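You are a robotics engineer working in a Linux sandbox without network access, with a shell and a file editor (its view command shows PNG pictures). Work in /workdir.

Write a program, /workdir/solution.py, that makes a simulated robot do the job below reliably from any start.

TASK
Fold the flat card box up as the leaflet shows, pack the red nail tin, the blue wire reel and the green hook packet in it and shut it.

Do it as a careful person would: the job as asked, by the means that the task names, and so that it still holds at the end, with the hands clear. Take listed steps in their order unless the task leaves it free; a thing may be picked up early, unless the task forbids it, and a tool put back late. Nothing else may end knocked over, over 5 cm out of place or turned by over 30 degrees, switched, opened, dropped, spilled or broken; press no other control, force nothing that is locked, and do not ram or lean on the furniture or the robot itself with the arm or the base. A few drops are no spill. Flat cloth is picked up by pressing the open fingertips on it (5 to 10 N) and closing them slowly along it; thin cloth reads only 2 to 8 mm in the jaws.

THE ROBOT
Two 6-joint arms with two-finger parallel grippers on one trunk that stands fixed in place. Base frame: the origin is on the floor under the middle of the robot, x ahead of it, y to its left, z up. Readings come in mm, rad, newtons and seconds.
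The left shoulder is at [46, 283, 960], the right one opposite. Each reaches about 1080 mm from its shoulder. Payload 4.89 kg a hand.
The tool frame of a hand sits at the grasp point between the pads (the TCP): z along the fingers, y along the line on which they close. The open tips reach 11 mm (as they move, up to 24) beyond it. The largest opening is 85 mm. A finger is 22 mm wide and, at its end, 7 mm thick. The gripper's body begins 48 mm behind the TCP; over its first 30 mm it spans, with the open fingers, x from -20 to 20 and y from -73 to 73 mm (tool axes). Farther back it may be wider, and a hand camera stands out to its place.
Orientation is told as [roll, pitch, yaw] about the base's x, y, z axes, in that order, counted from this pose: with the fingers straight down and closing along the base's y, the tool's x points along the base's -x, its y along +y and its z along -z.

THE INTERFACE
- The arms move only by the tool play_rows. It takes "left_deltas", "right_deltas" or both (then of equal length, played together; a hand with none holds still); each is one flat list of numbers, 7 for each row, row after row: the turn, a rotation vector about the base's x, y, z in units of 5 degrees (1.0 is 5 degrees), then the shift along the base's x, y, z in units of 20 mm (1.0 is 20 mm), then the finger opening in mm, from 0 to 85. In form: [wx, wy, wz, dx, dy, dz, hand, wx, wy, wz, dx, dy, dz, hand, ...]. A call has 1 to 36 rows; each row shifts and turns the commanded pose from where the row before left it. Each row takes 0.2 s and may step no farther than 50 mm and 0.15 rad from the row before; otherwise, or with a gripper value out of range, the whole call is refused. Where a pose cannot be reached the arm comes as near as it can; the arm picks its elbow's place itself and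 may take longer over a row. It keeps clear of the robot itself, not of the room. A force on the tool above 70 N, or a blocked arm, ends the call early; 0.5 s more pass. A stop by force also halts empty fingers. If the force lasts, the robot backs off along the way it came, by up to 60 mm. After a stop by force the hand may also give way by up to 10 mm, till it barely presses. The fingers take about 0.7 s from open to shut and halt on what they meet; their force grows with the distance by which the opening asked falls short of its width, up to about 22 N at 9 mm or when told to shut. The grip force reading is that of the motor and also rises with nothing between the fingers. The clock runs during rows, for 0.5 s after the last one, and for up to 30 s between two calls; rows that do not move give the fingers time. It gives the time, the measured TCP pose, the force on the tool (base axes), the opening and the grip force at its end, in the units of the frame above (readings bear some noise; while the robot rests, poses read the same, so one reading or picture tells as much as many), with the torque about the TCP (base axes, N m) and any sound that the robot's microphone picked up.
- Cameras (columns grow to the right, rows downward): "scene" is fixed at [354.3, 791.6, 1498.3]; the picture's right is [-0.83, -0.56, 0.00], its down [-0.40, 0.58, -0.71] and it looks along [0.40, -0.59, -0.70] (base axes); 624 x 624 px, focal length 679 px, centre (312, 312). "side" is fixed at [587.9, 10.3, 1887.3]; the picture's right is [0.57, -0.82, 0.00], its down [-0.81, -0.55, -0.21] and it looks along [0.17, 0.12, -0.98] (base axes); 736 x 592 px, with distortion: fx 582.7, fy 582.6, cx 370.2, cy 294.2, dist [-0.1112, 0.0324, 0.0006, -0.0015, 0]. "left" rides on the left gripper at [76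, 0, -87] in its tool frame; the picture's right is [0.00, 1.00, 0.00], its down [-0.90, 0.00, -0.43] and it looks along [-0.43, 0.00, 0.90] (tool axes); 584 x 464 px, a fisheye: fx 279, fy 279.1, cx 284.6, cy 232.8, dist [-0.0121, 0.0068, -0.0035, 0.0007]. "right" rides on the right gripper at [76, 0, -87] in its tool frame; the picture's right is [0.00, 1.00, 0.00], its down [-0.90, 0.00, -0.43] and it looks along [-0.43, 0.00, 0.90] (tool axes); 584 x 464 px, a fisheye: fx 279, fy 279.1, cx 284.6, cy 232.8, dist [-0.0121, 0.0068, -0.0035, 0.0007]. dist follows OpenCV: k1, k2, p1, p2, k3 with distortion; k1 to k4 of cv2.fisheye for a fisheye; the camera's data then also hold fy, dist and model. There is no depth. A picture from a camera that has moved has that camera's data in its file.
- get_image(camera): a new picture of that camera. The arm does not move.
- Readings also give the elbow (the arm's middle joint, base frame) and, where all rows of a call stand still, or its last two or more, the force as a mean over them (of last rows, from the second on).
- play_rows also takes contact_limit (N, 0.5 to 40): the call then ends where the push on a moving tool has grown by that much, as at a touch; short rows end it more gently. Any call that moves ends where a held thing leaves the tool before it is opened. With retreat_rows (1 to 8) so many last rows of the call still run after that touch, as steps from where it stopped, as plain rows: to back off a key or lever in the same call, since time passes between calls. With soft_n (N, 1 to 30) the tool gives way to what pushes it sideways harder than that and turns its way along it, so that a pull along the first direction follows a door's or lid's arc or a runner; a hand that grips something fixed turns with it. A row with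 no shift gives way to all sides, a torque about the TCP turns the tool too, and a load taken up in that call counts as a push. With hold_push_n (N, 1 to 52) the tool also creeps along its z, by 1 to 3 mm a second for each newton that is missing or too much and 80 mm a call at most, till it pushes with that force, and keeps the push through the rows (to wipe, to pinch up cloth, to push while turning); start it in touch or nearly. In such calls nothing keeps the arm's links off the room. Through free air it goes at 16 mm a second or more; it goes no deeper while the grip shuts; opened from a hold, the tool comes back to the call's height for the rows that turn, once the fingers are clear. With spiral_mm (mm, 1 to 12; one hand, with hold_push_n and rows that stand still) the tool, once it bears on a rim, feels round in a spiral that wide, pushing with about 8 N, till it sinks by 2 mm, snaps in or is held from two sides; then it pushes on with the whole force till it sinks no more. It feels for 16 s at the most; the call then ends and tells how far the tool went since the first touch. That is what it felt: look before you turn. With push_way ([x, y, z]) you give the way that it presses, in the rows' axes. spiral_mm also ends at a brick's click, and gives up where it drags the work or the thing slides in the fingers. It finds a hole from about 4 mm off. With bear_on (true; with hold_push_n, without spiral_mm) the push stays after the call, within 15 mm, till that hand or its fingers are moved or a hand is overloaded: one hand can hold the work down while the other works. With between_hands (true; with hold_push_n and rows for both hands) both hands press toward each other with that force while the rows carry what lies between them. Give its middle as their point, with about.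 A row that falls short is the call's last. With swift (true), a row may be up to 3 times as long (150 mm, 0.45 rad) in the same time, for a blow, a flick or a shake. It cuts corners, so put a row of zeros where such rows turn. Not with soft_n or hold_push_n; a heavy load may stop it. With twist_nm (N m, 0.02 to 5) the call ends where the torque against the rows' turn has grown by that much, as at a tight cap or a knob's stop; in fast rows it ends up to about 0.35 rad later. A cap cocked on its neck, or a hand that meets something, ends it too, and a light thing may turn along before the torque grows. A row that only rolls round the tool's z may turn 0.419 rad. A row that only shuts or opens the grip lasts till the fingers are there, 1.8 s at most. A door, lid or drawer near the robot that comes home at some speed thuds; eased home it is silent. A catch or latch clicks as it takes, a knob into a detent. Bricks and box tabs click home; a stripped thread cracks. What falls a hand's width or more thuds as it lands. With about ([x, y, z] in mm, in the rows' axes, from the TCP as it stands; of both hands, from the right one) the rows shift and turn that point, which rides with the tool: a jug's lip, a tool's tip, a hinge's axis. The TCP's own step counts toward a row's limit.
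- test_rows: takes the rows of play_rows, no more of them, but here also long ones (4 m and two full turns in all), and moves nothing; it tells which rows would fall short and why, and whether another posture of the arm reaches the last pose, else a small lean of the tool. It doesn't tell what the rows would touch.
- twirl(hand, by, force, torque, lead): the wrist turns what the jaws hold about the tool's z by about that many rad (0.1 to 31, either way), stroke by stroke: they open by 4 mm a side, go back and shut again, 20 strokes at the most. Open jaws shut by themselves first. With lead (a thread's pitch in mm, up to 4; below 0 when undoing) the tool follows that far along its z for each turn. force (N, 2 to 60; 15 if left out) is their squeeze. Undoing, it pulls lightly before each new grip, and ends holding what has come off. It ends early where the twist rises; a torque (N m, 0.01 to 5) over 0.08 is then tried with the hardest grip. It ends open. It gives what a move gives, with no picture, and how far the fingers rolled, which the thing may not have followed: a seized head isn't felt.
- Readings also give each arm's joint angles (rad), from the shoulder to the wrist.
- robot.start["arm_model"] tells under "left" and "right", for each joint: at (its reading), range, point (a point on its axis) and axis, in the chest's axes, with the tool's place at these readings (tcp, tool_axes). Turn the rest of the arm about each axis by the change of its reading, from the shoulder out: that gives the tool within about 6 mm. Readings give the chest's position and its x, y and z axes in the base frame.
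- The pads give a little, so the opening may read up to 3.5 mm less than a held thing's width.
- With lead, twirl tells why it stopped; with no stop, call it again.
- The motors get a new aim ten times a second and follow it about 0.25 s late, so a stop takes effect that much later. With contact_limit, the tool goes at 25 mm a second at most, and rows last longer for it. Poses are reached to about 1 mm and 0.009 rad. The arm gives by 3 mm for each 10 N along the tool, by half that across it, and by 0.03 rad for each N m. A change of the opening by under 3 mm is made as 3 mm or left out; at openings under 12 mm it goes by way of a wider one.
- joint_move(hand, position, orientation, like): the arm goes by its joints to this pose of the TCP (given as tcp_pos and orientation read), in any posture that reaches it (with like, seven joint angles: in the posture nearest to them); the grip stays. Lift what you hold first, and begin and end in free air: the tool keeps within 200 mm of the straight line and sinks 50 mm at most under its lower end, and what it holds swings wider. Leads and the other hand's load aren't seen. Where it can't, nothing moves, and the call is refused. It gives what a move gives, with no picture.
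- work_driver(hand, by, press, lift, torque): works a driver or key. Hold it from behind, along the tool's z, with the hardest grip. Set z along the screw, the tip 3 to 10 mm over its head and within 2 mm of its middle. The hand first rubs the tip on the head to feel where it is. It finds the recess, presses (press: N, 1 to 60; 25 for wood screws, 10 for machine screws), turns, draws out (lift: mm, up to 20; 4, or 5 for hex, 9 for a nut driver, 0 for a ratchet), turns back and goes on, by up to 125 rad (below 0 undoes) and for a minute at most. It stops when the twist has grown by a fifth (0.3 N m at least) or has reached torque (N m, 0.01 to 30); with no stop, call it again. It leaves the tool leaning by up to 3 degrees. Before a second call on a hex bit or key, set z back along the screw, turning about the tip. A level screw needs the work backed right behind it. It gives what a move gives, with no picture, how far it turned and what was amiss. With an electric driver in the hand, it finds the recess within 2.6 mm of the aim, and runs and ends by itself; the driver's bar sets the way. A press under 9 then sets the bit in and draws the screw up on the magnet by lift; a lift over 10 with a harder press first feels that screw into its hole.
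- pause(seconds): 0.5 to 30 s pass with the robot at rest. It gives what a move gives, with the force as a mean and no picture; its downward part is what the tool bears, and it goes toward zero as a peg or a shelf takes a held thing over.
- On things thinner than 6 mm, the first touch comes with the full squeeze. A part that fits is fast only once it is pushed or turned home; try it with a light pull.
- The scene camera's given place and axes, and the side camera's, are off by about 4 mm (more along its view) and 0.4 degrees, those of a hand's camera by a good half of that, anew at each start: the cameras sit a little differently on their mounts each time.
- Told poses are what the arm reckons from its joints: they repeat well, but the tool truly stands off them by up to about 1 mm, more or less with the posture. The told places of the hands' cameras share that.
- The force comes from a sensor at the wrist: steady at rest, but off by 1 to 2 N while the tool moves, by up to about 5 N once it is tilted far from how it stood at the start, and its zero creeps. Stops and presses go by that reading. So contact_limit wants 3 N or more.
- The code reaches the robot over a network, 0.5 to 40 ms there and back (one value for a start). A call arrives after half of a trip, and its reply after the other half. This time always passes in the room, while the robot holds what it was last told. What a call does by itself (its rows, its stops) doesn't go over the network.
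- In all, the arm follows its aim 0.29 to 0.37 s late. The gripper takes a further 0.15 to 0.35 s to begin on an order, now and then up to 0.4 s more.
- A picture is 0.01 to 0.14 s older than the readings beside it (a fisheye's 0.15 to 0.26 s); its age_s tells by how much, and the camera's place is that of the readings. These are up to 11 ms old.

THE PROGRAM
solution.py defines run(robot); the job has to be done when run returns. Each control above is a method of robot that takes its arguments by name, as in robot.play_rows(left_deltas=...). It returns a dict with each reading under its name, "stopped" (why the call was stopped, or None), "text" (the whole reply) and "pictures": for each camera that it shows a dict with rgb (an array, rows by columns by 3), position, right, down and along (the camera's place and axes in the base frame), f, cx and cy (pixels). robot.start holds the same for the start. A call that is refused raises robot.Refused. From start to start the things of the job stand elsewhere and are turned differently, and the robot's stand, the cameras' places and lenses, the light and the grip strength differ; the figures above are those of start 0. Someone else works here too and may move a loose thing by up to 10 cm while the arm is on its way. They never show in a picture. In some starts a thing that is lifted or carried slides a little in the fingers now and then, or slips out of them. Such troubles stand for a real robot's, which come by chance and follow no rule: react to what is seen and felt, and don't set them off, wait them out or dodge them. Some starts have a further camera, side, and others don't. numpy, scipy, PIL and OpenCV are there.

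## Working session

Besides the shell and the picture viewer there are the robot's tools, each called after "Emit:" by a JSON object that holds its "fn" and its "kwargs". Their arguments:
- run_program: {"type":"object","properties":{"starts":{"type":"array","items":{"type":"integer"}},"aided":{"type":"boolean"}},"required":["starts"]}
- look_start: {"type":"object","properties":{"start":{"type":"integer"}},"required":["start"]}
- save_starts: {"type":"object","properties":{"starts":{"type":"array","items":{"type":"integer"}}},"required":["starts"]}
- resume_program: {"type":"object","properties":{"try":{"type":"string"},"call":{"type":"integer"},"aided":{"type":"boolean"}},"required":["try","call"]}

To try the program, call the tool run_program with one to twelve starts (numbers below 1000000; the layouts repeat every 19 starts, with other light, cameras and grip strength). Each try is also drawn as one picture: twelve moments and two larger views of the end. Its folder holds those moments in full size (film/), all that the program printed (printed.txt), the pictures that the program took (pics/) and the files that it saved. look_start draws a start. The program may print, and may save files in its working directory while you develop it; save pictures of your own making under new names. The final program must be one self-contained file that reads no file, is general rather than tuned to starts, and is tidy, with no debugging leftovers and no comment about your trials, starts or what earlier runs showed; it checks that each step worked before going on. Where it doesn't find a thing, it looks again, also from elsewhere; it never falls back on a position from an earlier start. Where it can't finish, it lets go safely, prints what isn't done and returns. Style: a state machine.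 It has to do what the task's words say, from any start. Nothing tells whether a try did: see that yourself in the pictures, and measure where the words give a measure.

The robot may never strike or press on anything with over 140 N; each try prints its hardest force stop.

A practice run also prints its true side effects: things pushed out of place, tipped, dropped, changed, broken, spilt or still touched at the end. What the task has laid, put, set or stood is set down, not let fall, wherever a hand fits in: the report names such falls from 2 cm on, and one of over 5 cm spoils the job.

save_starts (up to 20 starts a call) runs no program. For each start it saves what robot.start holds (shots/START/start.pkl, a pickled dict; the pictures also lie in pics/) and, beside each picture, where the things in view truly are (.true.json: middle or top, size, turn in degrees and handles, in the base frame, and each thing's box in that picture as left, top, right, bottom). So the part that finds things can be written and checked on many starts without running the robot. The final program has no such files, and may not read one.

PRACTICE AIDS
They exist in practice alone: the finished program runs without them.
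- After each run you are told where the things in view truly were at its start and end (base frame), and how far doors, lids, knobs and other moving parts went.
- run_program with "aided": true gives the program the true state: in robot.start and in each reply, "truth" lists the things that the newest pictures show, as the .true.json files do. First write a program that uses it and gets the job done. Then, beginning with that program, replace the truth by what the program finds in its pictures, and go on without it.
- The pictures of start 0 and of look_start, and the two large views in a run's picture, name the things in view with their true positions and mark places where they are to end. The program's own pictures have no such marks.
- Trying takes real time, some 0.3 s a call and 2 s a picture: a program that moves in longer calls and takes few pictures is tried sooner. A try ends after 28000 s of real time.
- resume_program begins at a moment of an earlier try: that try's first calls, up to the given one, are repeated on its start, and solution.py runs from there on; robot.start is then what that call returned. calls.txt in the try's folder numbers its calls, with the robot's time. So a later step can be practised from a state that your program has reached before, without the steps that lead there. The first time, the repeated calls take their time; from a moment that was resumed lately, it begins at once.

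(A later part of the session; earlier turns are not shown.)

View /tmp/a.png

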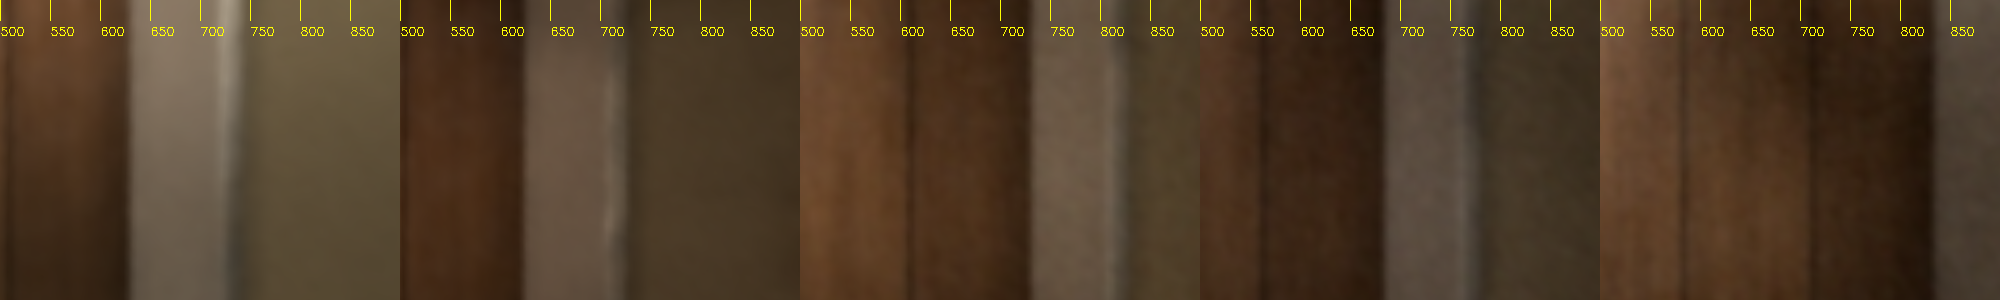

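```bash
cd /workdir; ls; wc -l src/*.py dev/*.py; cat F D L M
```

```text
B
D
F
L
M
__pycache__
dev
pics
runs
shots
solution.py
src
start0
summ.py
  174 src/1_geom.py
  275 src/2_vision.py
  136 src/3_arms.py
  586 src/4_job.py
   34 dev/base0.py
   13 dev/data.py
   20 dev/e1.py
   24 dev/e2.py
   17 dev/e3.py
   39 dev/geo.py
   32 dev/kin.py
  100 dev/lib.py
  190 dev/steps.py
   10 dev/t1.py
   27 dev/t2.py
   10 dev/t3.py
   23 dev/vis.py
   76 dev/wrap.py
 1786 total
#!/bin/bash
cd /workdir; cat src/[1-4]*.py > solution.py; python3 -m py_compile solution.py
#!/bin/bash
# D [python assignments]: dev build
cd /workdir; cat src/[1-4]*.py dev/wrap.py > solution.py; echo -e "RESUME=None; TRUE_ANGLES=False; HALT=False; STOP=()\n$1" >> solution.py; python3 -m py_compile solution.py
#!/bin/bash
d=$(ls -d /workdir/runs/* | tail -${2:-1} | head -1); echo $d; tail -n ${1:-200} $d/log.txt | cut -c1-300
#!/usr/bin/env python3
# M cam n [cols] : montage of the last n pictures of that camera in the last run
import sys,glob,os
from PIL import Image
d=os.environ.get('RUN') and glob.glob('/workdir/runs/'+os.environ['RUN']+'*')[0] or sorted(glob.glob('/workdir/runs/*'))[-1]
fs=sorted(glob.glob(f'{d}/pics/*_{sys.argv[1]}.png'))
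sel=sys.argv[2]
fs=[fs[int(i)] for i in sel.split(',') if i] if ',' in sel else fs[-int(sel):]
C=int(sys.argv[3]) if len(sys.argv)>3 else 3
ims=[Image.open(f) for f in fs]; w,h=ims[0].size
im=Image.new('RGB',(w*min(C,len(ims)),h*((len(ims)+C-1)//C)))
for i,a in enumerate(ims): im.paste(a.rotate(180) if sys.argv[1] in('left','right') else a,(w*(i%C),h*(i//C)))
im.save('/tmp/a.png'); print([os.path.basename(f) for f in fs])
```

```bash
cd /workdir; cat src/1_geom.py src/2_vision.py
```

```text
"""Fold the flat card box, pack the tin, the reel and the packet in it, and shut it.

Lengths are in mm, angles in degrees, forces in newtons. Most places are given in the box's own
frame: u across the box (away from the robot), v along it (toward the lid), z up from the table.
"""
import re
from collections import Counter, namedtuple

import cv2
import numpy as np
from scipy.optimize import least_squares
from scipy.spatial.transform import Rotation


# ---------------------------------------------------------------- geometry

def vec(*values):
    return np.array(values, float)


U, V, UP = np.eye(3)
TOOL_DOWN = np.diag([-1.0, 1.0, -1.0])


def unit(a):
    return a / (np.linalg.norm(a, axis=-1, keepdims=True) + 1e-9)


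def cos_sin(angle):
    return np.cos(np.radians(angle)), np.sin(np.radians(angle))


def rot(axis, angle):
    return Rotation.from_rotvec(axis * np.radians(angle)).as_matrix()


def wrap(angle, period=360):
    return (angle + period / 2) % period - period / 2


def aim(ahead=0, aside=0, spin=0):
    """Tool axes for fingers that point down, tipped toward +u and +v, and spun about themselves."""
    return rot(U, aside) @ rot(V, -ahead) @ rot(UP, spin) @ TOOL_DOWN


class Frame:
    """An upright frame on the table. With side = -1 its u axis is mirrored."""

    def __init__(self, origin, yaw=0.0, side=1):
        self.origin, self.yaw, self.side = vec(*origin), yaw, side
        self.axes = rot(UP, yaw) @ np.diag([side, 1.0, 1.0])

    def world(self, points):
        return self.origin + np.asarray(points, float) @ self.axes.T

    def local(self, points):
        return (np.asarray(points, float) - self.origin) @ self.axes

    def tool_world(self, tool):
        return self.axes @ tool @ np.diag([1, self.side, 1])

    def tool_local(self, tool):
        return self.axes.T @ tool @ np.diag([1, self.side, 1])

    def moved(self, dx=0, dy=0, turn=0, dz=0):
        return Frame(self.origin + (dx, dy, dz), self.yaw + turn, self.side)


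# ---------------------------------------------------------------- the card and the things to pack

TABLE_HEIGHT = 740.0                 # nominal; the survey measures it
CARD = 3.0                           # thickness; the hinges lie in its middle
HALF_U, HALF_V, WALL = 101.5, 91.5, 53.2
EAR_V, EAR_LENGTH = 88.2, 60.0
WALL_TOP, INNER_WALL = 6.6, 51.6
LID_HALF, LID_LENGTH, WING, FLAP = 97.0, 173.0, 45.0, 45.0
RIM = WALL + CARD                    # height of the finished box
LID_V = HALF_V + WALL
FLAP_V = LID_V + LID_LENGTH

Panel = namedtuple("Panel", "parent hinge outward outline")


def card_panels():
    """The flat blank: each panel's parent, a point on its hinge, the way it extends, and its outline."""
    def strip(parent, v0, v1, half0, half1):
        return Panel(parent, v0 * V, np.sign(v1) * V, [(-half0, v0), (half0, v0), (half1, v1), (-half1, v1)])

    top = -HALF_V - WALL
    end = top - WALL_TOP - INNER_WALL
    panels = {
        "base": strip(None, -HALF_V, HALF_V, HALF_U, HALF_U),
        "front wall": strip("base", -HALF_V, top, HALF_U, HALF_U),
        "wall top": strip("front wall", top, top - WALL_TOP, 99, 99),
        "inner wall": strip("wall top", top - WALL_TOP, end, 97, 97),
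        "back wall": strip("base", HALF_V, LID_V, HALF_U, HALF_U),
        "lid": strip("back wall", LID_V, FLAP_V, LID_HALF, LID_HALF),
        "flap": strip("lid", FLAP_V, FLAP_V + FLAP, 92, 80.5),
    }
    for name, su in (("far", 1), ("near", -1)):
        def mirrored(outline, sv=1):
            return [(su * u, sv * v) for u, v in outline]
        rim, tip, edge = HALF_U + WALL, EAR_V + EAR_LENGTH, LID_HALF + WING
        panels[f"{name} side"] = Panel("base", su * HALF_U * U, su * U, mirrored(
            [(HALF_U, -EAR_V), (rim, -EAR_V), (rim, EAR_V), (HALF_U, EAR_V)]))
        for where, sv in (("front", -1), ("back", 1)):
            panels[f"{name} {where} ear"] = Panel(f"{name} side", sv * EAR_V * V, sv * V, mirrored(
                [(104, EAR_V), (153, EAR_V), (153, 129), (143, tip), (104, tip)], sv))
        panels[f"{name} wing"] = Panel("lid", su * LID_HALF * U, su * U, mirrored(
            [(LID_HALF, 150), (108, 154), (119, 163), (133, 181), (edge, 203), (edge, 297), (LID_HALF, 311)]))
        panels[f"{name} tab"] = Panel("inner wall", end * V, -V, mirrored(
            [(38, end), (72, end), (71, end - 3), (39, end - 3)]))
    return panels


PANELS = card_panels()


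def card_faces(angles):
    """Corners of each panel in the box's frame, with the hinges at these angles (flat if left out)."""
    placed, faces = {None: (np.eye(3), UP * CARD / 2)}, {}
    for name, panel in PANELS.items():
        axes, shift = placed[panel.parent]
        if angles.get(name):
            fold = rot(np.cross(panel.outward, UP), angles[name])
            axes, shift = axes @ fold, shift + axes @ (panel.hinge - fold @ panel.hinge)
        placed[name] = axes, shift
        faces[name] = np.array(panel.outline) @ axes[:, :2].T + shift
    return faces


def carried_by(name):
    """The panel and all that hang on it."""
    return [name] + [n for child, panel in PANELS.items() if panel.parent == name for n in carried_by(child)]


def redness(rgb):
    return (rgb[..., 0] - rgb[..., 1]) / (rgb[..., 0] + rgb[..., 1] + 15)


def blueness(rgb):
    return (rgb[..., 2] - rgb[..., 0]) / (rgb[..., 2] + rgb[..., 0] + 15)


def greenness(rgb):
    rest = (rgb[..., 0] + rgb[..., 2]) / 2
    return (rgb[..., 1] - rest) / (rgb[..., 1] + rest + 15)


# `contrast` is the least by which its tint stands out; `spot` is its place in the box.
Item = namedtuple("Item", "name tint contrast length width spot")
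ITEM_HEIGHT = 22.0
ITEMS = [
    Item("red nail tin", redness, 0.12, 51, 51, (-53, -10)),
    Item("blue wire reel", blueness, 0.04, 52, 52, (53, -10)),
    Item("green hook packet", greenness, 0.05, 75, 48, (0, 46)),
]


def is_round(item):
    return item.length == item.width


def item_radius(item):
    return item.width / 2 if is_round(item) else np.hypot(item.length, item.width) / 2


def item_faces(item):
    """The item as three level slices."""
    if is_round(item):
        outline = np.array([cos_sin(a) for a in range(0, 360, 20)]) * item.width / 2
    else:
        outline = np.array([(-1, -1), (1, -1), (1, 1), (-1, 1)]) * (item.length / 2, item.width / 2)
    return {z: np.column_stack([outline, np.full(len(outline), z)]) for z in (2, ITEM_HEIGHT / 2, ITEM_HEIGHT)}


# ---------------------------------------------------------------- seeing

class View:
    """One picture with its camera. `mount` corrects the camera's told place (3 mm, 3 degrees)."""

    def __init__(self, name, picture, mount=np.zeros(6)):
        self.name, self.data = name, picture
        self.rgb = cv2.GaussianBlur(np.asarray(picture["rgb"], np.float32), (0, 0), 0.7)
        self.remount(mount)

    def remount(self, mount):
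        told = np.array([self.data[k] for k in ("right", "down", "along")], float).T
        self.position = np.array(self.data["position"], float) + told @ mount[:3]
        self.axes = told @ Rotation.from_rotvec(np.radians(mount[3:])).as_matrix()

    def project(self, points):
        data = self.data
        x, y, z = np.moveaxis((points - self.position) @ self.axes, -1, 0)
        if data.get("model") == "fisheye":
            r = np.hypot(x, y) + 1e-9
            angle = np.arctan2(r, z)
            scale = angle * np.polyval([*data["dist"][::-1], 1], angle ** 2) / r
            a, b, seen = x * scale, y * scale, angle < 1.0
        else:
            a, b = x / np.maximum(z, 1), y / np.maximum(z, 1)
            k1, k2, p1, p2, k3 = data.get("dist", [0] * 5)
            r2 = np.minimum(a * a + b * b, 9)
            scale, seen = np.polyval([k3, k2, k1, 1], r2), r2 < 1
            a, b = (a * scale + 2 * p1 * a * b + p2 * (r2 + 2 * a * a),
                    b * scale + 2 * p2 * a * b + p1 * (r2 + 2 * b * b))
        pixels = np.stack([data["f"] * a + data["cx"], data.get("fy", data["f"]) * b + data["cy"]], -1)
        return np.where(seen[..., None], pixels - 0.5, -1000.0)

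    def colours(self, pixels):
        """Colours at a 2-d array of pixel places; black outside the picture."""
        return cv2.remap(self.rgb, pixels.astype(np.float32), None, cv2.INTER_LINEAR)

    def plan(self, frame, us, vs, z=0):
        """The picture laid on a level plane: a row for each u, a column for each v."""
        return self.colours(self.project(frame.world(np.stack(np.broadcast_arrays(us[:, None], vs, z), -1))))


def lit(rgb):
    """False on the black gripper, in deep shade and outside the picture."""
    return rgb.max(-1) > 42


def cardness(rgb):
    return np.clip(-8 * (blueness(rgb) + 0.04), -1, 1)


def face_normal(corners):
    return unit(np.cross(corners[1] - corners[0], corners[2] - corners[1]))


def first_hit(faces, eye, points):
    """How far the rays from the eye through the points run to the first face, in units of their length."""
    rays, nearest = points - eye, np.full(len(points), np.inf)
    for corners in faces.values():
        normal = face_normal(corners)
        run = (corners[0] - eye) @ normal / (rays @ normal + 1e-12)
        inward = np.cross(normal, np.roll(corners, -1, 0) - corners)
        inside = ((eye + run[:, None] * rays) @ inward.T >= (corners * inward).sum(1)).all(1)
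        nearest = np.where(inside & (run > 0), np.minimum(nearest, run), nearest)
    return nearest


class Edges:
    """Points on those edges of a model that an eye can see. `outer` marks the model's outline."""

    def __init__(self, faces, eye, spacing, names=None, thickness=CARD):
        corners = np.vstack(list(faces.values()))
        rows, start = [], 0
        for name, face in faces.items():
            normal = face_normal(face)
            for i in range(len(face) if names is None or name in names else 0):
                j = (i + 1) % len(face)
                count = max(1, round(np.linalg.norm(face[j] - face[i]) / spacing))
                rows += [(start + i, start + j, (k + 0.5) / count, *normal) for k in range(count)]
            start += len(face)
        rows = np.array(rows)
        first, second, share, normal = rows[:, 0].astype(int), rows[:, 1].astype(int), rows[:, 2:3], rows[:, 3:]
        along = unit(corners[second] - corners[first])
        points = corners[first] + share * (corners[second] - corners[first])
        out = unit(np.cross(along, points - eye))
        out *= np.sign((out * np.cross(along, normal)).sum(1, keepdims=True))
        bulge = out * np.abs((out * normal).sum(1, keepdims=True)) * thickness / 2
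        depth = np.linalg.norm(points - eye, axis=1)
        behind = np.minimum(*[(first_hit(faces, eye, points + gap * out) - 1) * depth for gap in (1.5, 4.5)])
        keep = behind > 9
        self.first, self.second, self.share, self.bulge = first[keep], second[keep], share[keep], bulge[keep]
        self.out, self.along, self.outer = out[keep], along[keep], np.isinf(behind[keep])

    def points(self, faces):
        corners = np.vstack(list(faces.values()))
        return corners[self.first] + self.share * (corners[self.second] - corners[self.first]) + self.bulge

    def profiles(self, view, frame, faces, reach):
        """Each point's pixel, its outward direction in the picture and the colours across it, by half pixels."""
        points = self.points(faces)
        pixels, ahead, out = (view.project(frame.world(points + d)) for d in (0, self.along, self.out))
        normal = unit((ahead - pixels)[:, ::-1] * (1, -1))
        normal *= np.sign((normal * (out - pixels)).sum(1, keepdims=True))
        steps = np.arange(-2 * reach, 2 * reach + 1) / 2
        return pixels, normal, view.colours(pixels[:, None] + steps[:, None] * normal[:, None])


def edge_strength(colours):
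    """Relative change of colour over two pixels along profiles; nil next to anything unlit."""
    a, b = colours[:, :-4], colours[:, 4:]
    strength = np.linalg.norm(a - b, axis=-1) / (np.linalg.norm(colours, axis=-1).mean(1, keepdims=True) + 30)
    return strength * lit(a) * lit(b)


def match_edges(view, frame, faces, edges, reach):
    """For each edge point: the picture's strongest edge near it, whether there is one, and if it is in sight."""
    pixels, normal, colours = edges.profiles(view, frame, faces, reach + 2)
    strength = edge_strength(colours)
    steps = (np.arange(strength.shape[1]) - strength.shape[1] // 2) / 2
    best = (strength * np.exp(-0.5 * (steps / reach) ** 2))[:, 2:-2].argmax(1) + 2
    before, peak, after = (strength[np.arange(len(best)), best + k] for k in (-2, 0, 2))
    offset = steps[best] + np.clip(0.5 * (after - before) / (2 * peak - before - after + 1e-6), -0.7, 0.7)
    in_sight = lit(colours).all(1)
    found = in_sight & (peak > 0.08) & (peak > np.maximum(before, after))
    return pixels + offset[:, None] * normal, normal, found, in_sight


def search(views, faces, frame, tint, shifts, turns, gap):
    """The frame, among these shifts and turns, where the model's outline best parts its tint from the ground."""
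    score = np.zeros((len(turns), len(shifts)))
    for view in views:
        edges = Edges(faces, frame.local(view.position), 2.5 * gap)
        points, out = edges.points(faces)[edges.outer], edges.out[edges.outer]
        for k, turn in enumerate(turns if len(points) else []):
            inner, outer = (view.colours(view.project(frame.moved(turn=turn).world(points + d * out) + shifts[:, None]))
                            for d in (-gap, gap))
            score[k] += ((tint(inner) - tint(outer)) * lit(inner) * lit(outer)).sum(1)
    k, i = np.unravel_index(score.argmax(), score.shape)
    return frame.moved(*shifts[i, :2], turns[k])


def grid(half_x, half_y, step):
    xs, ys = (np.arange(-(half // step), half // step + 1) * step for half in (half_x, half_y))
    return np.array([(x, y, 0) for x in xs for y in ys], float)


def search_card(views, angles, frame, half_x, half_y, half_turn):
    faces = card_faces(angles)
    frame = search(views, faces, frame, cardness, grid(half_x, half_y, 16), np.arange(-half_turn, half_turn + 1, 5), 14)
    frame = search(views, faces, frame, cardness, grid(18, 18, 6), np.arange(-6, 7, 2), 7)
    return search(views, faces, frame, cardness, grid(6, 6, 2), np.arange(-2, 2.1, 0.5), 3.5)


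def fit_card(views, angles, frame, mounts=None):
    """Refine the frame and the folded hinges' angles (with `mounts`, also the cameras and the table's height).

    Returns the frame, the angles and the share of the outline in sight that lies on an edge of the pictures.
    """
    hinges = [name for name, angle in angles.items() if abs(angle) > 5]
    cameras = list(mounts or [])
    spread = vec(30, 30, 10, 6 if mounts else 0.01, *[4] * len(hinges), *[2, 2, 2, 0.25, 0.25, 0.25] * len(cameras))

    def model(x):
        x = x * spread
        for name, mount in zip(cameras, x[4 + len(hinges):].reshape(-1, 6)):
            mounts[name] = mount
        for view in views if mounts else []:
            view.remount(mounts[view.name])
        return frame.moved(*x[:4]), {**angles, **{n: angles[n] + d for n, d in zip(hinges, x[4:])}}

    def misses(x):
        pose, folds = model(x)
        faces = card_faces(folds)
        return np.concatenate([((view.project(pose.world(edges.points(faces))) - pixels) * normal).sum(1)[found & edges.outer]
                               for view, edges, (pixels, normal, found, _) in matches])

    def cost(x):
        miss = misses(x)
        return np.concatenate([np.sign(miss) * np.sqrt(np.log1p((2 * miss / 0.8) ** 2 / 4)), x])

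    x = np.zeros(len(spread))
    for reach in (6, 4, 3):
        pose, folds = model(x)
        faces, matches = card_faces(folds), []
        for view in views:
            edges = Edges(faces, pose.local(view.position), 5)
            matches.append((view, edges, match_edges(view, pose, faces, edges, reach)))
        x = least_squares(cost, x, max_nfev=12).x
    in_sight = sum((match[3] & edges.outer).sum() for _, edges, match in matches)
    return (*model(x), (np.abs(misses(x)) < 1.5).sum() / max(in_sight, 60))


def hinge_angle(views, angles, frame, name, trials):
    """The trial angle at which the edges of the panel, and of what it carries, show best; and how well."""
    scores = []
    for angle in trials:
        faces, score = card_faces({**angles, name: angle}), 0.0
        for view in views:
            edges = Edges(faces, frame.local(view.position), 4, carried_by(name))
            if len(edges.share):
                colours = edges.profiles(view, frame, faces, 4)[2]
                strength = edge_strength(colours)[:, 4:-4].max(1)
                score += ((np.minimum(strength, 0.2) / 0.2 - 0.4) * lit(colours).all(1)).sum()
        scores.append(score)
    scores = np.array(scores)
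    best = scores.argmax()
    near = (np.abs(np.array(trials) - trials[best]) <= 6) & (scores >= scores[best] - 0.15 * abs(scores[best]))
    return float(np.mean(np.array(trials)[near])), scores[best]


# The frame's origin lies on the table's front edge; `right` and `left` are the v of its ends.
Table = namedtuple("Table", "frame right left")


def find_table(views, card):
    """The front edge and the ends of the blue table that the card lies on."""
    def blue(frame, us, vs):
        plans = np.array([view.plan(frame, us, vs) for view in views])
        return (np.clip(blueness(plans), -0.15, 0.1) * lit(plans)).sum(0) / (lit(plans).sum(0) + 1e-3)

    def rise(profile):
        return profile[4:] - profile[:-4]

    us, vs, trials = np.arange(-320.0, 0), np.arange(-540.0, 541, 6), []
    for yaw in np.arange(-8, 8.1, 0.5):
        frame = Frame((card.origin[0], 0, card.origin[2]), yaw)
        steps = rise(blue(frame, us, vs).mean(1))
        trials.append((steps.max(), yaw, frame.world((us[steps.argmax() + 2], 0, 0))))
    strength, yaw, origin = max(trials, key=lambda trial: trial[0])
    if strength < 0.04:
        return None
    frame, vs = Frame(origin, yaw), np.arange(-900.0, 901, 3)
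    plans = np.array([view.plan(frame, np.arange(10.0, 450, 5), vs) for view in views])
    is_blue = lit(plans) & (blueness(plans) > 0.02) & (greenness(plans) < 0.06)
    on_table = vs[is_blue.sum((0, 1)) > 0.25 * lit(plans).sum((0, 1)) + 10]
    return Table(frame, on_table.min(), on_table.max()) if len(on_table) else None


def spot_item(views, item, table):
    """Where on the table the item's tint stands out most against all that is round it, or None."""
    step = 3
    us, vs = np.arange(-69.0, 520, step), np.arange(table.right - 60, table.left + 60, step)
    places = table.frame.world(np.stack(np.broadcast_arrays(us[:, None], vs, 16), -1))
    total, weights = 0, 0
    for view in views:
        rgb = view.plan(table.frame, us, vs, 16)
        seen, tint = lit(rgb).astype(np.float32), item.tint(rgb)

        def mean(size):
            cover = cv2.blur(seen, (size, size))
            return cv2.blur(tint * seen, (size, size)) / (cover + 1e-3), cover > 0.7

        (inner, inner_seen), (outer, outer_seen) = mean(11), mean(5)
        ring = [tuple(np.round(vec(*cos_sin(a)) * (item_radius(item) + 30) / step).astype(int)) for a in range(0, 360, 45)]
        around = np.array([np.roll(np.where(outer_seen, outer, -1), shift, (0, 1)) for shift in ring])
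        distance = np.linalg.norm(places - view.position, axis=-1)
        weight = inner_seen * ((around > -1).sum(0) >= 6) * ((view.position[2] - places[..., 2]) / distance) ** 6
        total, weights = total + weight * (inner - around.max(0)), weights + weight
    score = total / (weights + 0.02) * ((us > 0)[:, None] & (vs > table.right) & (vs < table.left))
    if score.max() < item.contrast:
        return None
    best = np.unravel_index(score.argmax(), score.shape)
    blob = (np.linalg.norm(places - places[best], axis=-1) < 30) & (score > 0.7 * score.max())
    return Frame((*places[blob].mean(0)[:2], table.frame.origin[2]))


def outline_item(views, item, frame):
    """The item's exact place and turn, from close pictures and a rough place."""
    faces = item_faces(item)
    stages = ((15, 3, np.arange(-90, 90, 10), 5), (4, 1, np.arange(-10, 11, 2), 2.5))
    for half, step, turns, gap in stages:
        frame = search(views, faces, frame, item.tint, grid(half, half, step), [0] if is_round(item) else turns, gap)
    return frame
```

```bash
cd /workdir; cat src/3_arms.py; cat dev/wrap.py
```

```text
# ---------------------------------------------------------------- moving

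class Setback(Exception):
    """A step did not go as it should."""


class Slipped(Setback):
    """A carried thing has left the fingers."""


# Where the fingertips are (the middle between them), the tool's axes, and how far apart they stand.
Pose = namedtuple("Pose", "tip tool opening", defaults=[0.0])
HANDS = ("left", "right")
FINGER_HALF_WIDTH, FINGER_THICKNESS, WIDE_OPEN = 11.0, 7.0, 85.0


def tip_reach(opening):
    """How far the fingertips stand beyond the tool's point: they swing forward as they close."""
    return np.sqrt(57.5 ** 2 - (opening / 2 - 5.65) ** 2) - 33


class Arms:
    """Both arms, moved by their fingertips in the frame `self.frame`."""

    def __init__(self, robot):
        self.robot, self.reply = robot, robot.start
        self.frame = Frame((0, 0, TABLE_HEIGHT))
        self.aims, self.carrying, self.heard = {}, False, ""
        self.openings = {hand: min(self.width(hand), WIDE_OPEN) for hand in HANDS}
        self.mounts = {hand: np.zeros(6) for hand in HANDS}
        for hand in HANDS:
            self.sync(hand)

    def call(self, control, **arguments):
        try:
            self.reply = getattr(self.robot, control)(**arguments)
        except self.robot.Refused as refusal:
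            raise Setback(f"a move was refused: {refusal}")
        self.heard += " ".join(re.findall(r"heard:.*", self.reply["text"]))

    def wait(self, seconds):
        self.call("pause", seconds=seconds)

    def view(self, camera):
        picture = self.robot.get_image(camera=camera)["pictures"][camera]
        return View(camera, picture, self.mounts.get(camera, np.zeros(6)))

    def width(self, hand):
        return max(self.reply[f"{hand}_width"], 0.0)

    def measured(self, hand):
        tool = Rotation.from_euler("xyz", self.reply[f"{hand}_orientation"]).as_matrix() @ TOOL_DOWN
        return vec(*self.reply[f"{hand}_tcp_pos"]), tool

    def sync(self, hand):
        self.aims[hand] = self.measured(hand)

    def at(self, hand):
        point, tool = self.measured(hand)
        tip = self.frame.local(point + tool[:, 2] * tip_reach(self.width(hand)))
        return Pose(tip, self.frame.tool_local(tool), self.openings[hand])

    def rows(self, routes, step, jaws):
        """Rows for the hands' routes, played leg by leg together; and for each row, its leg."""
        rows, legs = {hand: [] for hand in routes}, []
        for leg in range(max(map(len, routes.values()))):
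            ends, count = {}, 1
            for hand, route in routes.items():
                pose = route[min(leg, len(route) - 1)]
                point, tool = self.aims[hand]
                tip, opening = point + tool[:, 2] * tip_reach(self.openings[hand]), self.openings[hand]
                shift = self.frame.world(pose.tip) - tip
                turn = Rotation.from_matrix(self.frame.tool_world(pose.tool) @ tool.T).as_rotvec()
                ends[hand] = tip, tool, opening, shift, turn, pose.opening
                count = max(count, np.linalg.norm(shift) / step, np.linalg.norm(turn) / 0.13)
            count = int(np.ceil(count - 1e-6))
            legs += [leg] * count
            for hand, (tip, tool, opening, shift, turn, last_opening) in ends.items():
                for share in np.arange(1, count + 1) / count:
                    axes = Rotation.from_rotvec(share * turn).as_matrix() @ tool
                    point = tip + share * shift - axes[:, 2] * tip_reach(opening + share * (last_opening - opening))
                    rows[hand].append([*(np.degrees(turn) / count / 5), *((point - self.aims[hand][0]) / 20),
                                       last_opening if jaws is None else jaws])
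                    self.aims[hand] = point, axes
                self.openings[hand] = last_opening
        return rows, legs

    def move(self, routes, step=35, settle=0, jaws=None, push=None, **options):
        """Play the routes, `step` mm a row at most, and then `settle` still rows. True if it ended at a touch.

        `jaws` is an opening to ask for instead of the poses' own; `push` is a force to keep up.
        """
        rows, legs = self.rows(routes, step, jaws)
        if push is not None:
            options.update(hold_push_n=float(np.linalg.norm(push)), push_way=(self.frame.axes @ unit(push)).tolist())
        for hand in rows:
            rows[hand] += [[0] * 6 + rows[hand][-1][6:]] * settle
        for first in range(0, len(legs) + settle, 36):
            deltas = {f"{hand}_deltas": [float(x) for row in rows[hand][first:first + 36] for x in row] for hand in rows}
            self.call("play_rows", **deltas, **options)
            stopped, short = self.reply["stopped"], "out of reach" in self.reply["text"]
            if stopped or short or push is not None:
                for hand in rows:
                    self.sync(hand)
            if stopped and "as much as was asked" in stopped:
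                return True
            if stopped and "held thing left" in stopped:
                if self.carrying:
                    raise Slipped("it slipped out of the fingers")
                leg = legs[min(first + int(re.search(r"row (\d+)", stopped).group(1)), len(legs)) - 1]
                rest = {hand: route[min(leg, len(route) - 1):] for hand, route in routes.items()}
                return self.move(rest, step, settle, jaws, **options)
            if stopped or short:
                raise Setback(stopped or "a pose was out of reach")
        return False

    def go(self, hand, *route, **options):
        return self.move({hand: route}, **options)

    def hop(self, goals, height=110, **options):
        """Up, across and down."""
        routes = {}
        for hand, goal in goals.items():
            here = self.at(hand)
            routes[hand] = [pose._replace(tip=vec(*pose.tip[:2], max(pose.tip[2], height))) for pose in (here, goal)] + [goal]
        self.move(routes, **options)

    def shift(self, hand, by, **options):
        here = self.at(hand)
        return self.go(hand, here._replace(tip=here.tip + by), **options)

    def feel(self, hand, pose, step=3, **options):
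        """Go slowly toward the pose; True if the hand met something."""
        return self.go(hand, pose, step=step, contact_limit=4, **options)


# ===== DEV WRAPPER
import pickle, json, os, glob, traceback
np.set_printoptions(precision=1,suppress=True,linewidth=200)
TN={'far side':'right side','near side':'left side','flap':'lid flap','far wing':'right lid wing','near wing':'left lid wing','far front ear':'right front ear','near front ear':'left front ear','far back ear':'right back ear','near back ear':'left back ear'}
FLAT={'flat card box':(0,0),'lid':(0,231.1),'lid flap':(0,340.1),'back wall':(0,118),'front wall':(0,-118.1),'inner wall':(0,-177.2)}
class Dev(Job):
    def __init__(s,robot):
        s.log=open('log.txt','w'); s.nc=0; s.T={}; s.allT={}; s.nv=0; s.state=''
        if RESUME:
            s.nc=RESUME[1]+1; robot.start=robot.pause(seconds=.5)
        super().__init__(robot)
        if RESUME:
            d=pickle.load(open(glob.glob(f'/workdir/runs/{RESUME[0]}*/state_{RESUME[1]}.pkl')[0],'rb')); s.load(d)
    def dump(s):
        f=lambda F:F and (F.origin,F.yaw,F.side)
        return dict(frame=f(s.frame),table=s.table and (f(s.table.frame),s.table.right,s.table.left),angles=dict(s.angles),places={i.name:f(p) for i,p in s.places.items()},done=set(s.done),bends=dict(s.bends),holder=s.holder,mounts=dict(s.mounts),openings=dict(s.openings))
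    def load(s,d):
        s.frame=Frame(*d['frame']); s.table=d['table'] and Table(Frame(*d['table'][0]),*d['table'][1:]); s.angles=d['angles']; s.places={i:Frame(*d['places'][i.name]) for i in ITEMS if i.name in d['places']}
        s.done=d['done']; s.bends=Counter(d['bends']); s.holder=d['holder']; s.mounts=d['mounts']; s.openings=d['openings']
    def say(s,*a): print(f'[{s.nc}]',*a,file=s.log,flush=True)
    def call(s,control,**k):
        s.nc+=1; super().call(control,**k); r=s.reply
        for l in r['text'].split('\n'):
            if any(w in l for w in('heard','out of reach','passed its limit','held thing','blocked')): s.say('   !',l[:170])
        hs=[h for h in HANDS if h+'_deltas' in k]
        print(f'[{s.nc}] t={r["time_s"]}',s.state,*[f'{h} tip {s.at(h).tip} F {s.frame.axes.T@np.array(r.get(h+"_mean force",r[h+"_ft_force"]))} w {s.width(h)}' for h in hs],(r['stopped'] or '')[30:70],file=open('moves.txt','a'))
    def view(s,camera):
        s.nc+=1; r=s.robot.get_image(camera=camera); v=View(camera,r['pictures'][camera],s.mounts.get(camera,np.zeros(6)))
        s.T={t['name'].replace('flat card box ',''):t for t in r.get('truth',[])}; s.allT.update(s.T); v.nc=s.nc
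        pickle.dump(dict(pic=r['pictures'][camera],camera=camera,T=s.T,allT=dict(s.allT),state=s.state,job=s.dump()),open(f'view_{s.nc:03d}.pkl','wb'))
        return v
    def tname(s,n):
        n=TN.get(n,n)
        if s.frame.side<0: n=n.replace('right','@').replace('left','right').replace('@','left')
        return n
    def true_pose(s):
        T=s.allT; b=T.get('flat card box')
        if not b: return None
        N=[n for n in FLAT if n in s.T and abs(s.T[n].get('now',0))<2 and s.T[n]['centre'][2]<744]
        if len(N)<2: return (*b['centre'][:2],b['yaw'])
        A=np.array([FLAT[n] for n in N],float); B=np.array([s.T[n]['centre'][:2] for n in N]); a,c=A-A.mean(0),B-B.mean(0)
        y=np.arctan2((a[:,0]*c[:,1]-a[:,1]*c[:,0]).sum(),(a*c).sum()); o=B.mean(0)-rot(UP,np.degrees(y))[:2,:2]@A.mean(0)
        return (*o,np.degrees(y))
    def err(s):
        p=s.true_pose(); return p and 'err %.1f %.1f %.2f'%(*(s.frame.origin[:2]-p[:2]),wrap(s.frame.yaw-p[2]))
    def track(s,views):
        old=s.frame; super().track(views); q=fit_card(views,s.angles,s.frame)[2]
        s.say(f'   track {s.frame.origin} {s.frame.yaw:.1f} q {q:.2f}',s.err())
    def measure(s,views,name,trials=range(0,116,2)):
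        a=super().measure(views,name,trials); t=s.allT.get(s.tname(name),{}).get('now')
        s.say(f'   measure {name}: {a:.1f} score {hinge_angle(views,s.angles,s.frame,name,[a])[1]:.0f} true {t}')
        if TRUE_ANGLES and s.tname(name) in s.T: s.angles[name]=t
        return s.angles[name]
    def look_at_item(s,hand,item):
        super().look_at_item(hand,item); t=s.allT.get(item.name); p=s.places[item]
        s.say('   item',item.name,p.origin[:2],'local',s.frame.local(p.origin)[:2],t and ('err',p.origin[:2]-t['centre'][:2],'' if is_round(item) else round(wrap(p.yaw-t['yaw'],180),1)))
    def enter(s,state):
        s.state=state; pickle.dump(s.dump(),open(f'state_{s.nc}.pkl','wb')); s.say('STATE',state,'t',s.reply['time_s'])
        if state in STOP: return 'finish'
        try: n=super().enter(state)
        except Setback as e:
            s.say('SETBACK',e)
            if HALT: s.view('scene'); s.view('side'); s.say({n:t.get('now') for n,t in s.allT.items()}); s.finish=lambda:None; return 'finish'
            raise
        if state=='survey': s.say('   survey',s.frame.origin,round(s.frame.yaw,1),s.err(),'table',s.table.frame.origin,s.table.frame.yaw,s.table[1:],[(p.origin[:2]-s.allT[i.name]['centre'][:2]) for i,p in s.places.items() if i.name in s.allT])
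        return n
    def run(s):
        if RESUME:
            first=s.next_state(); s.survey=lambda:first
        super().run(); s.say('END t',s.reply['time_s'])
def run(robot):
    d=Dev(robot)
    try: d.run()
    except Exception: d.say(traceback.format_exc()); raise
```

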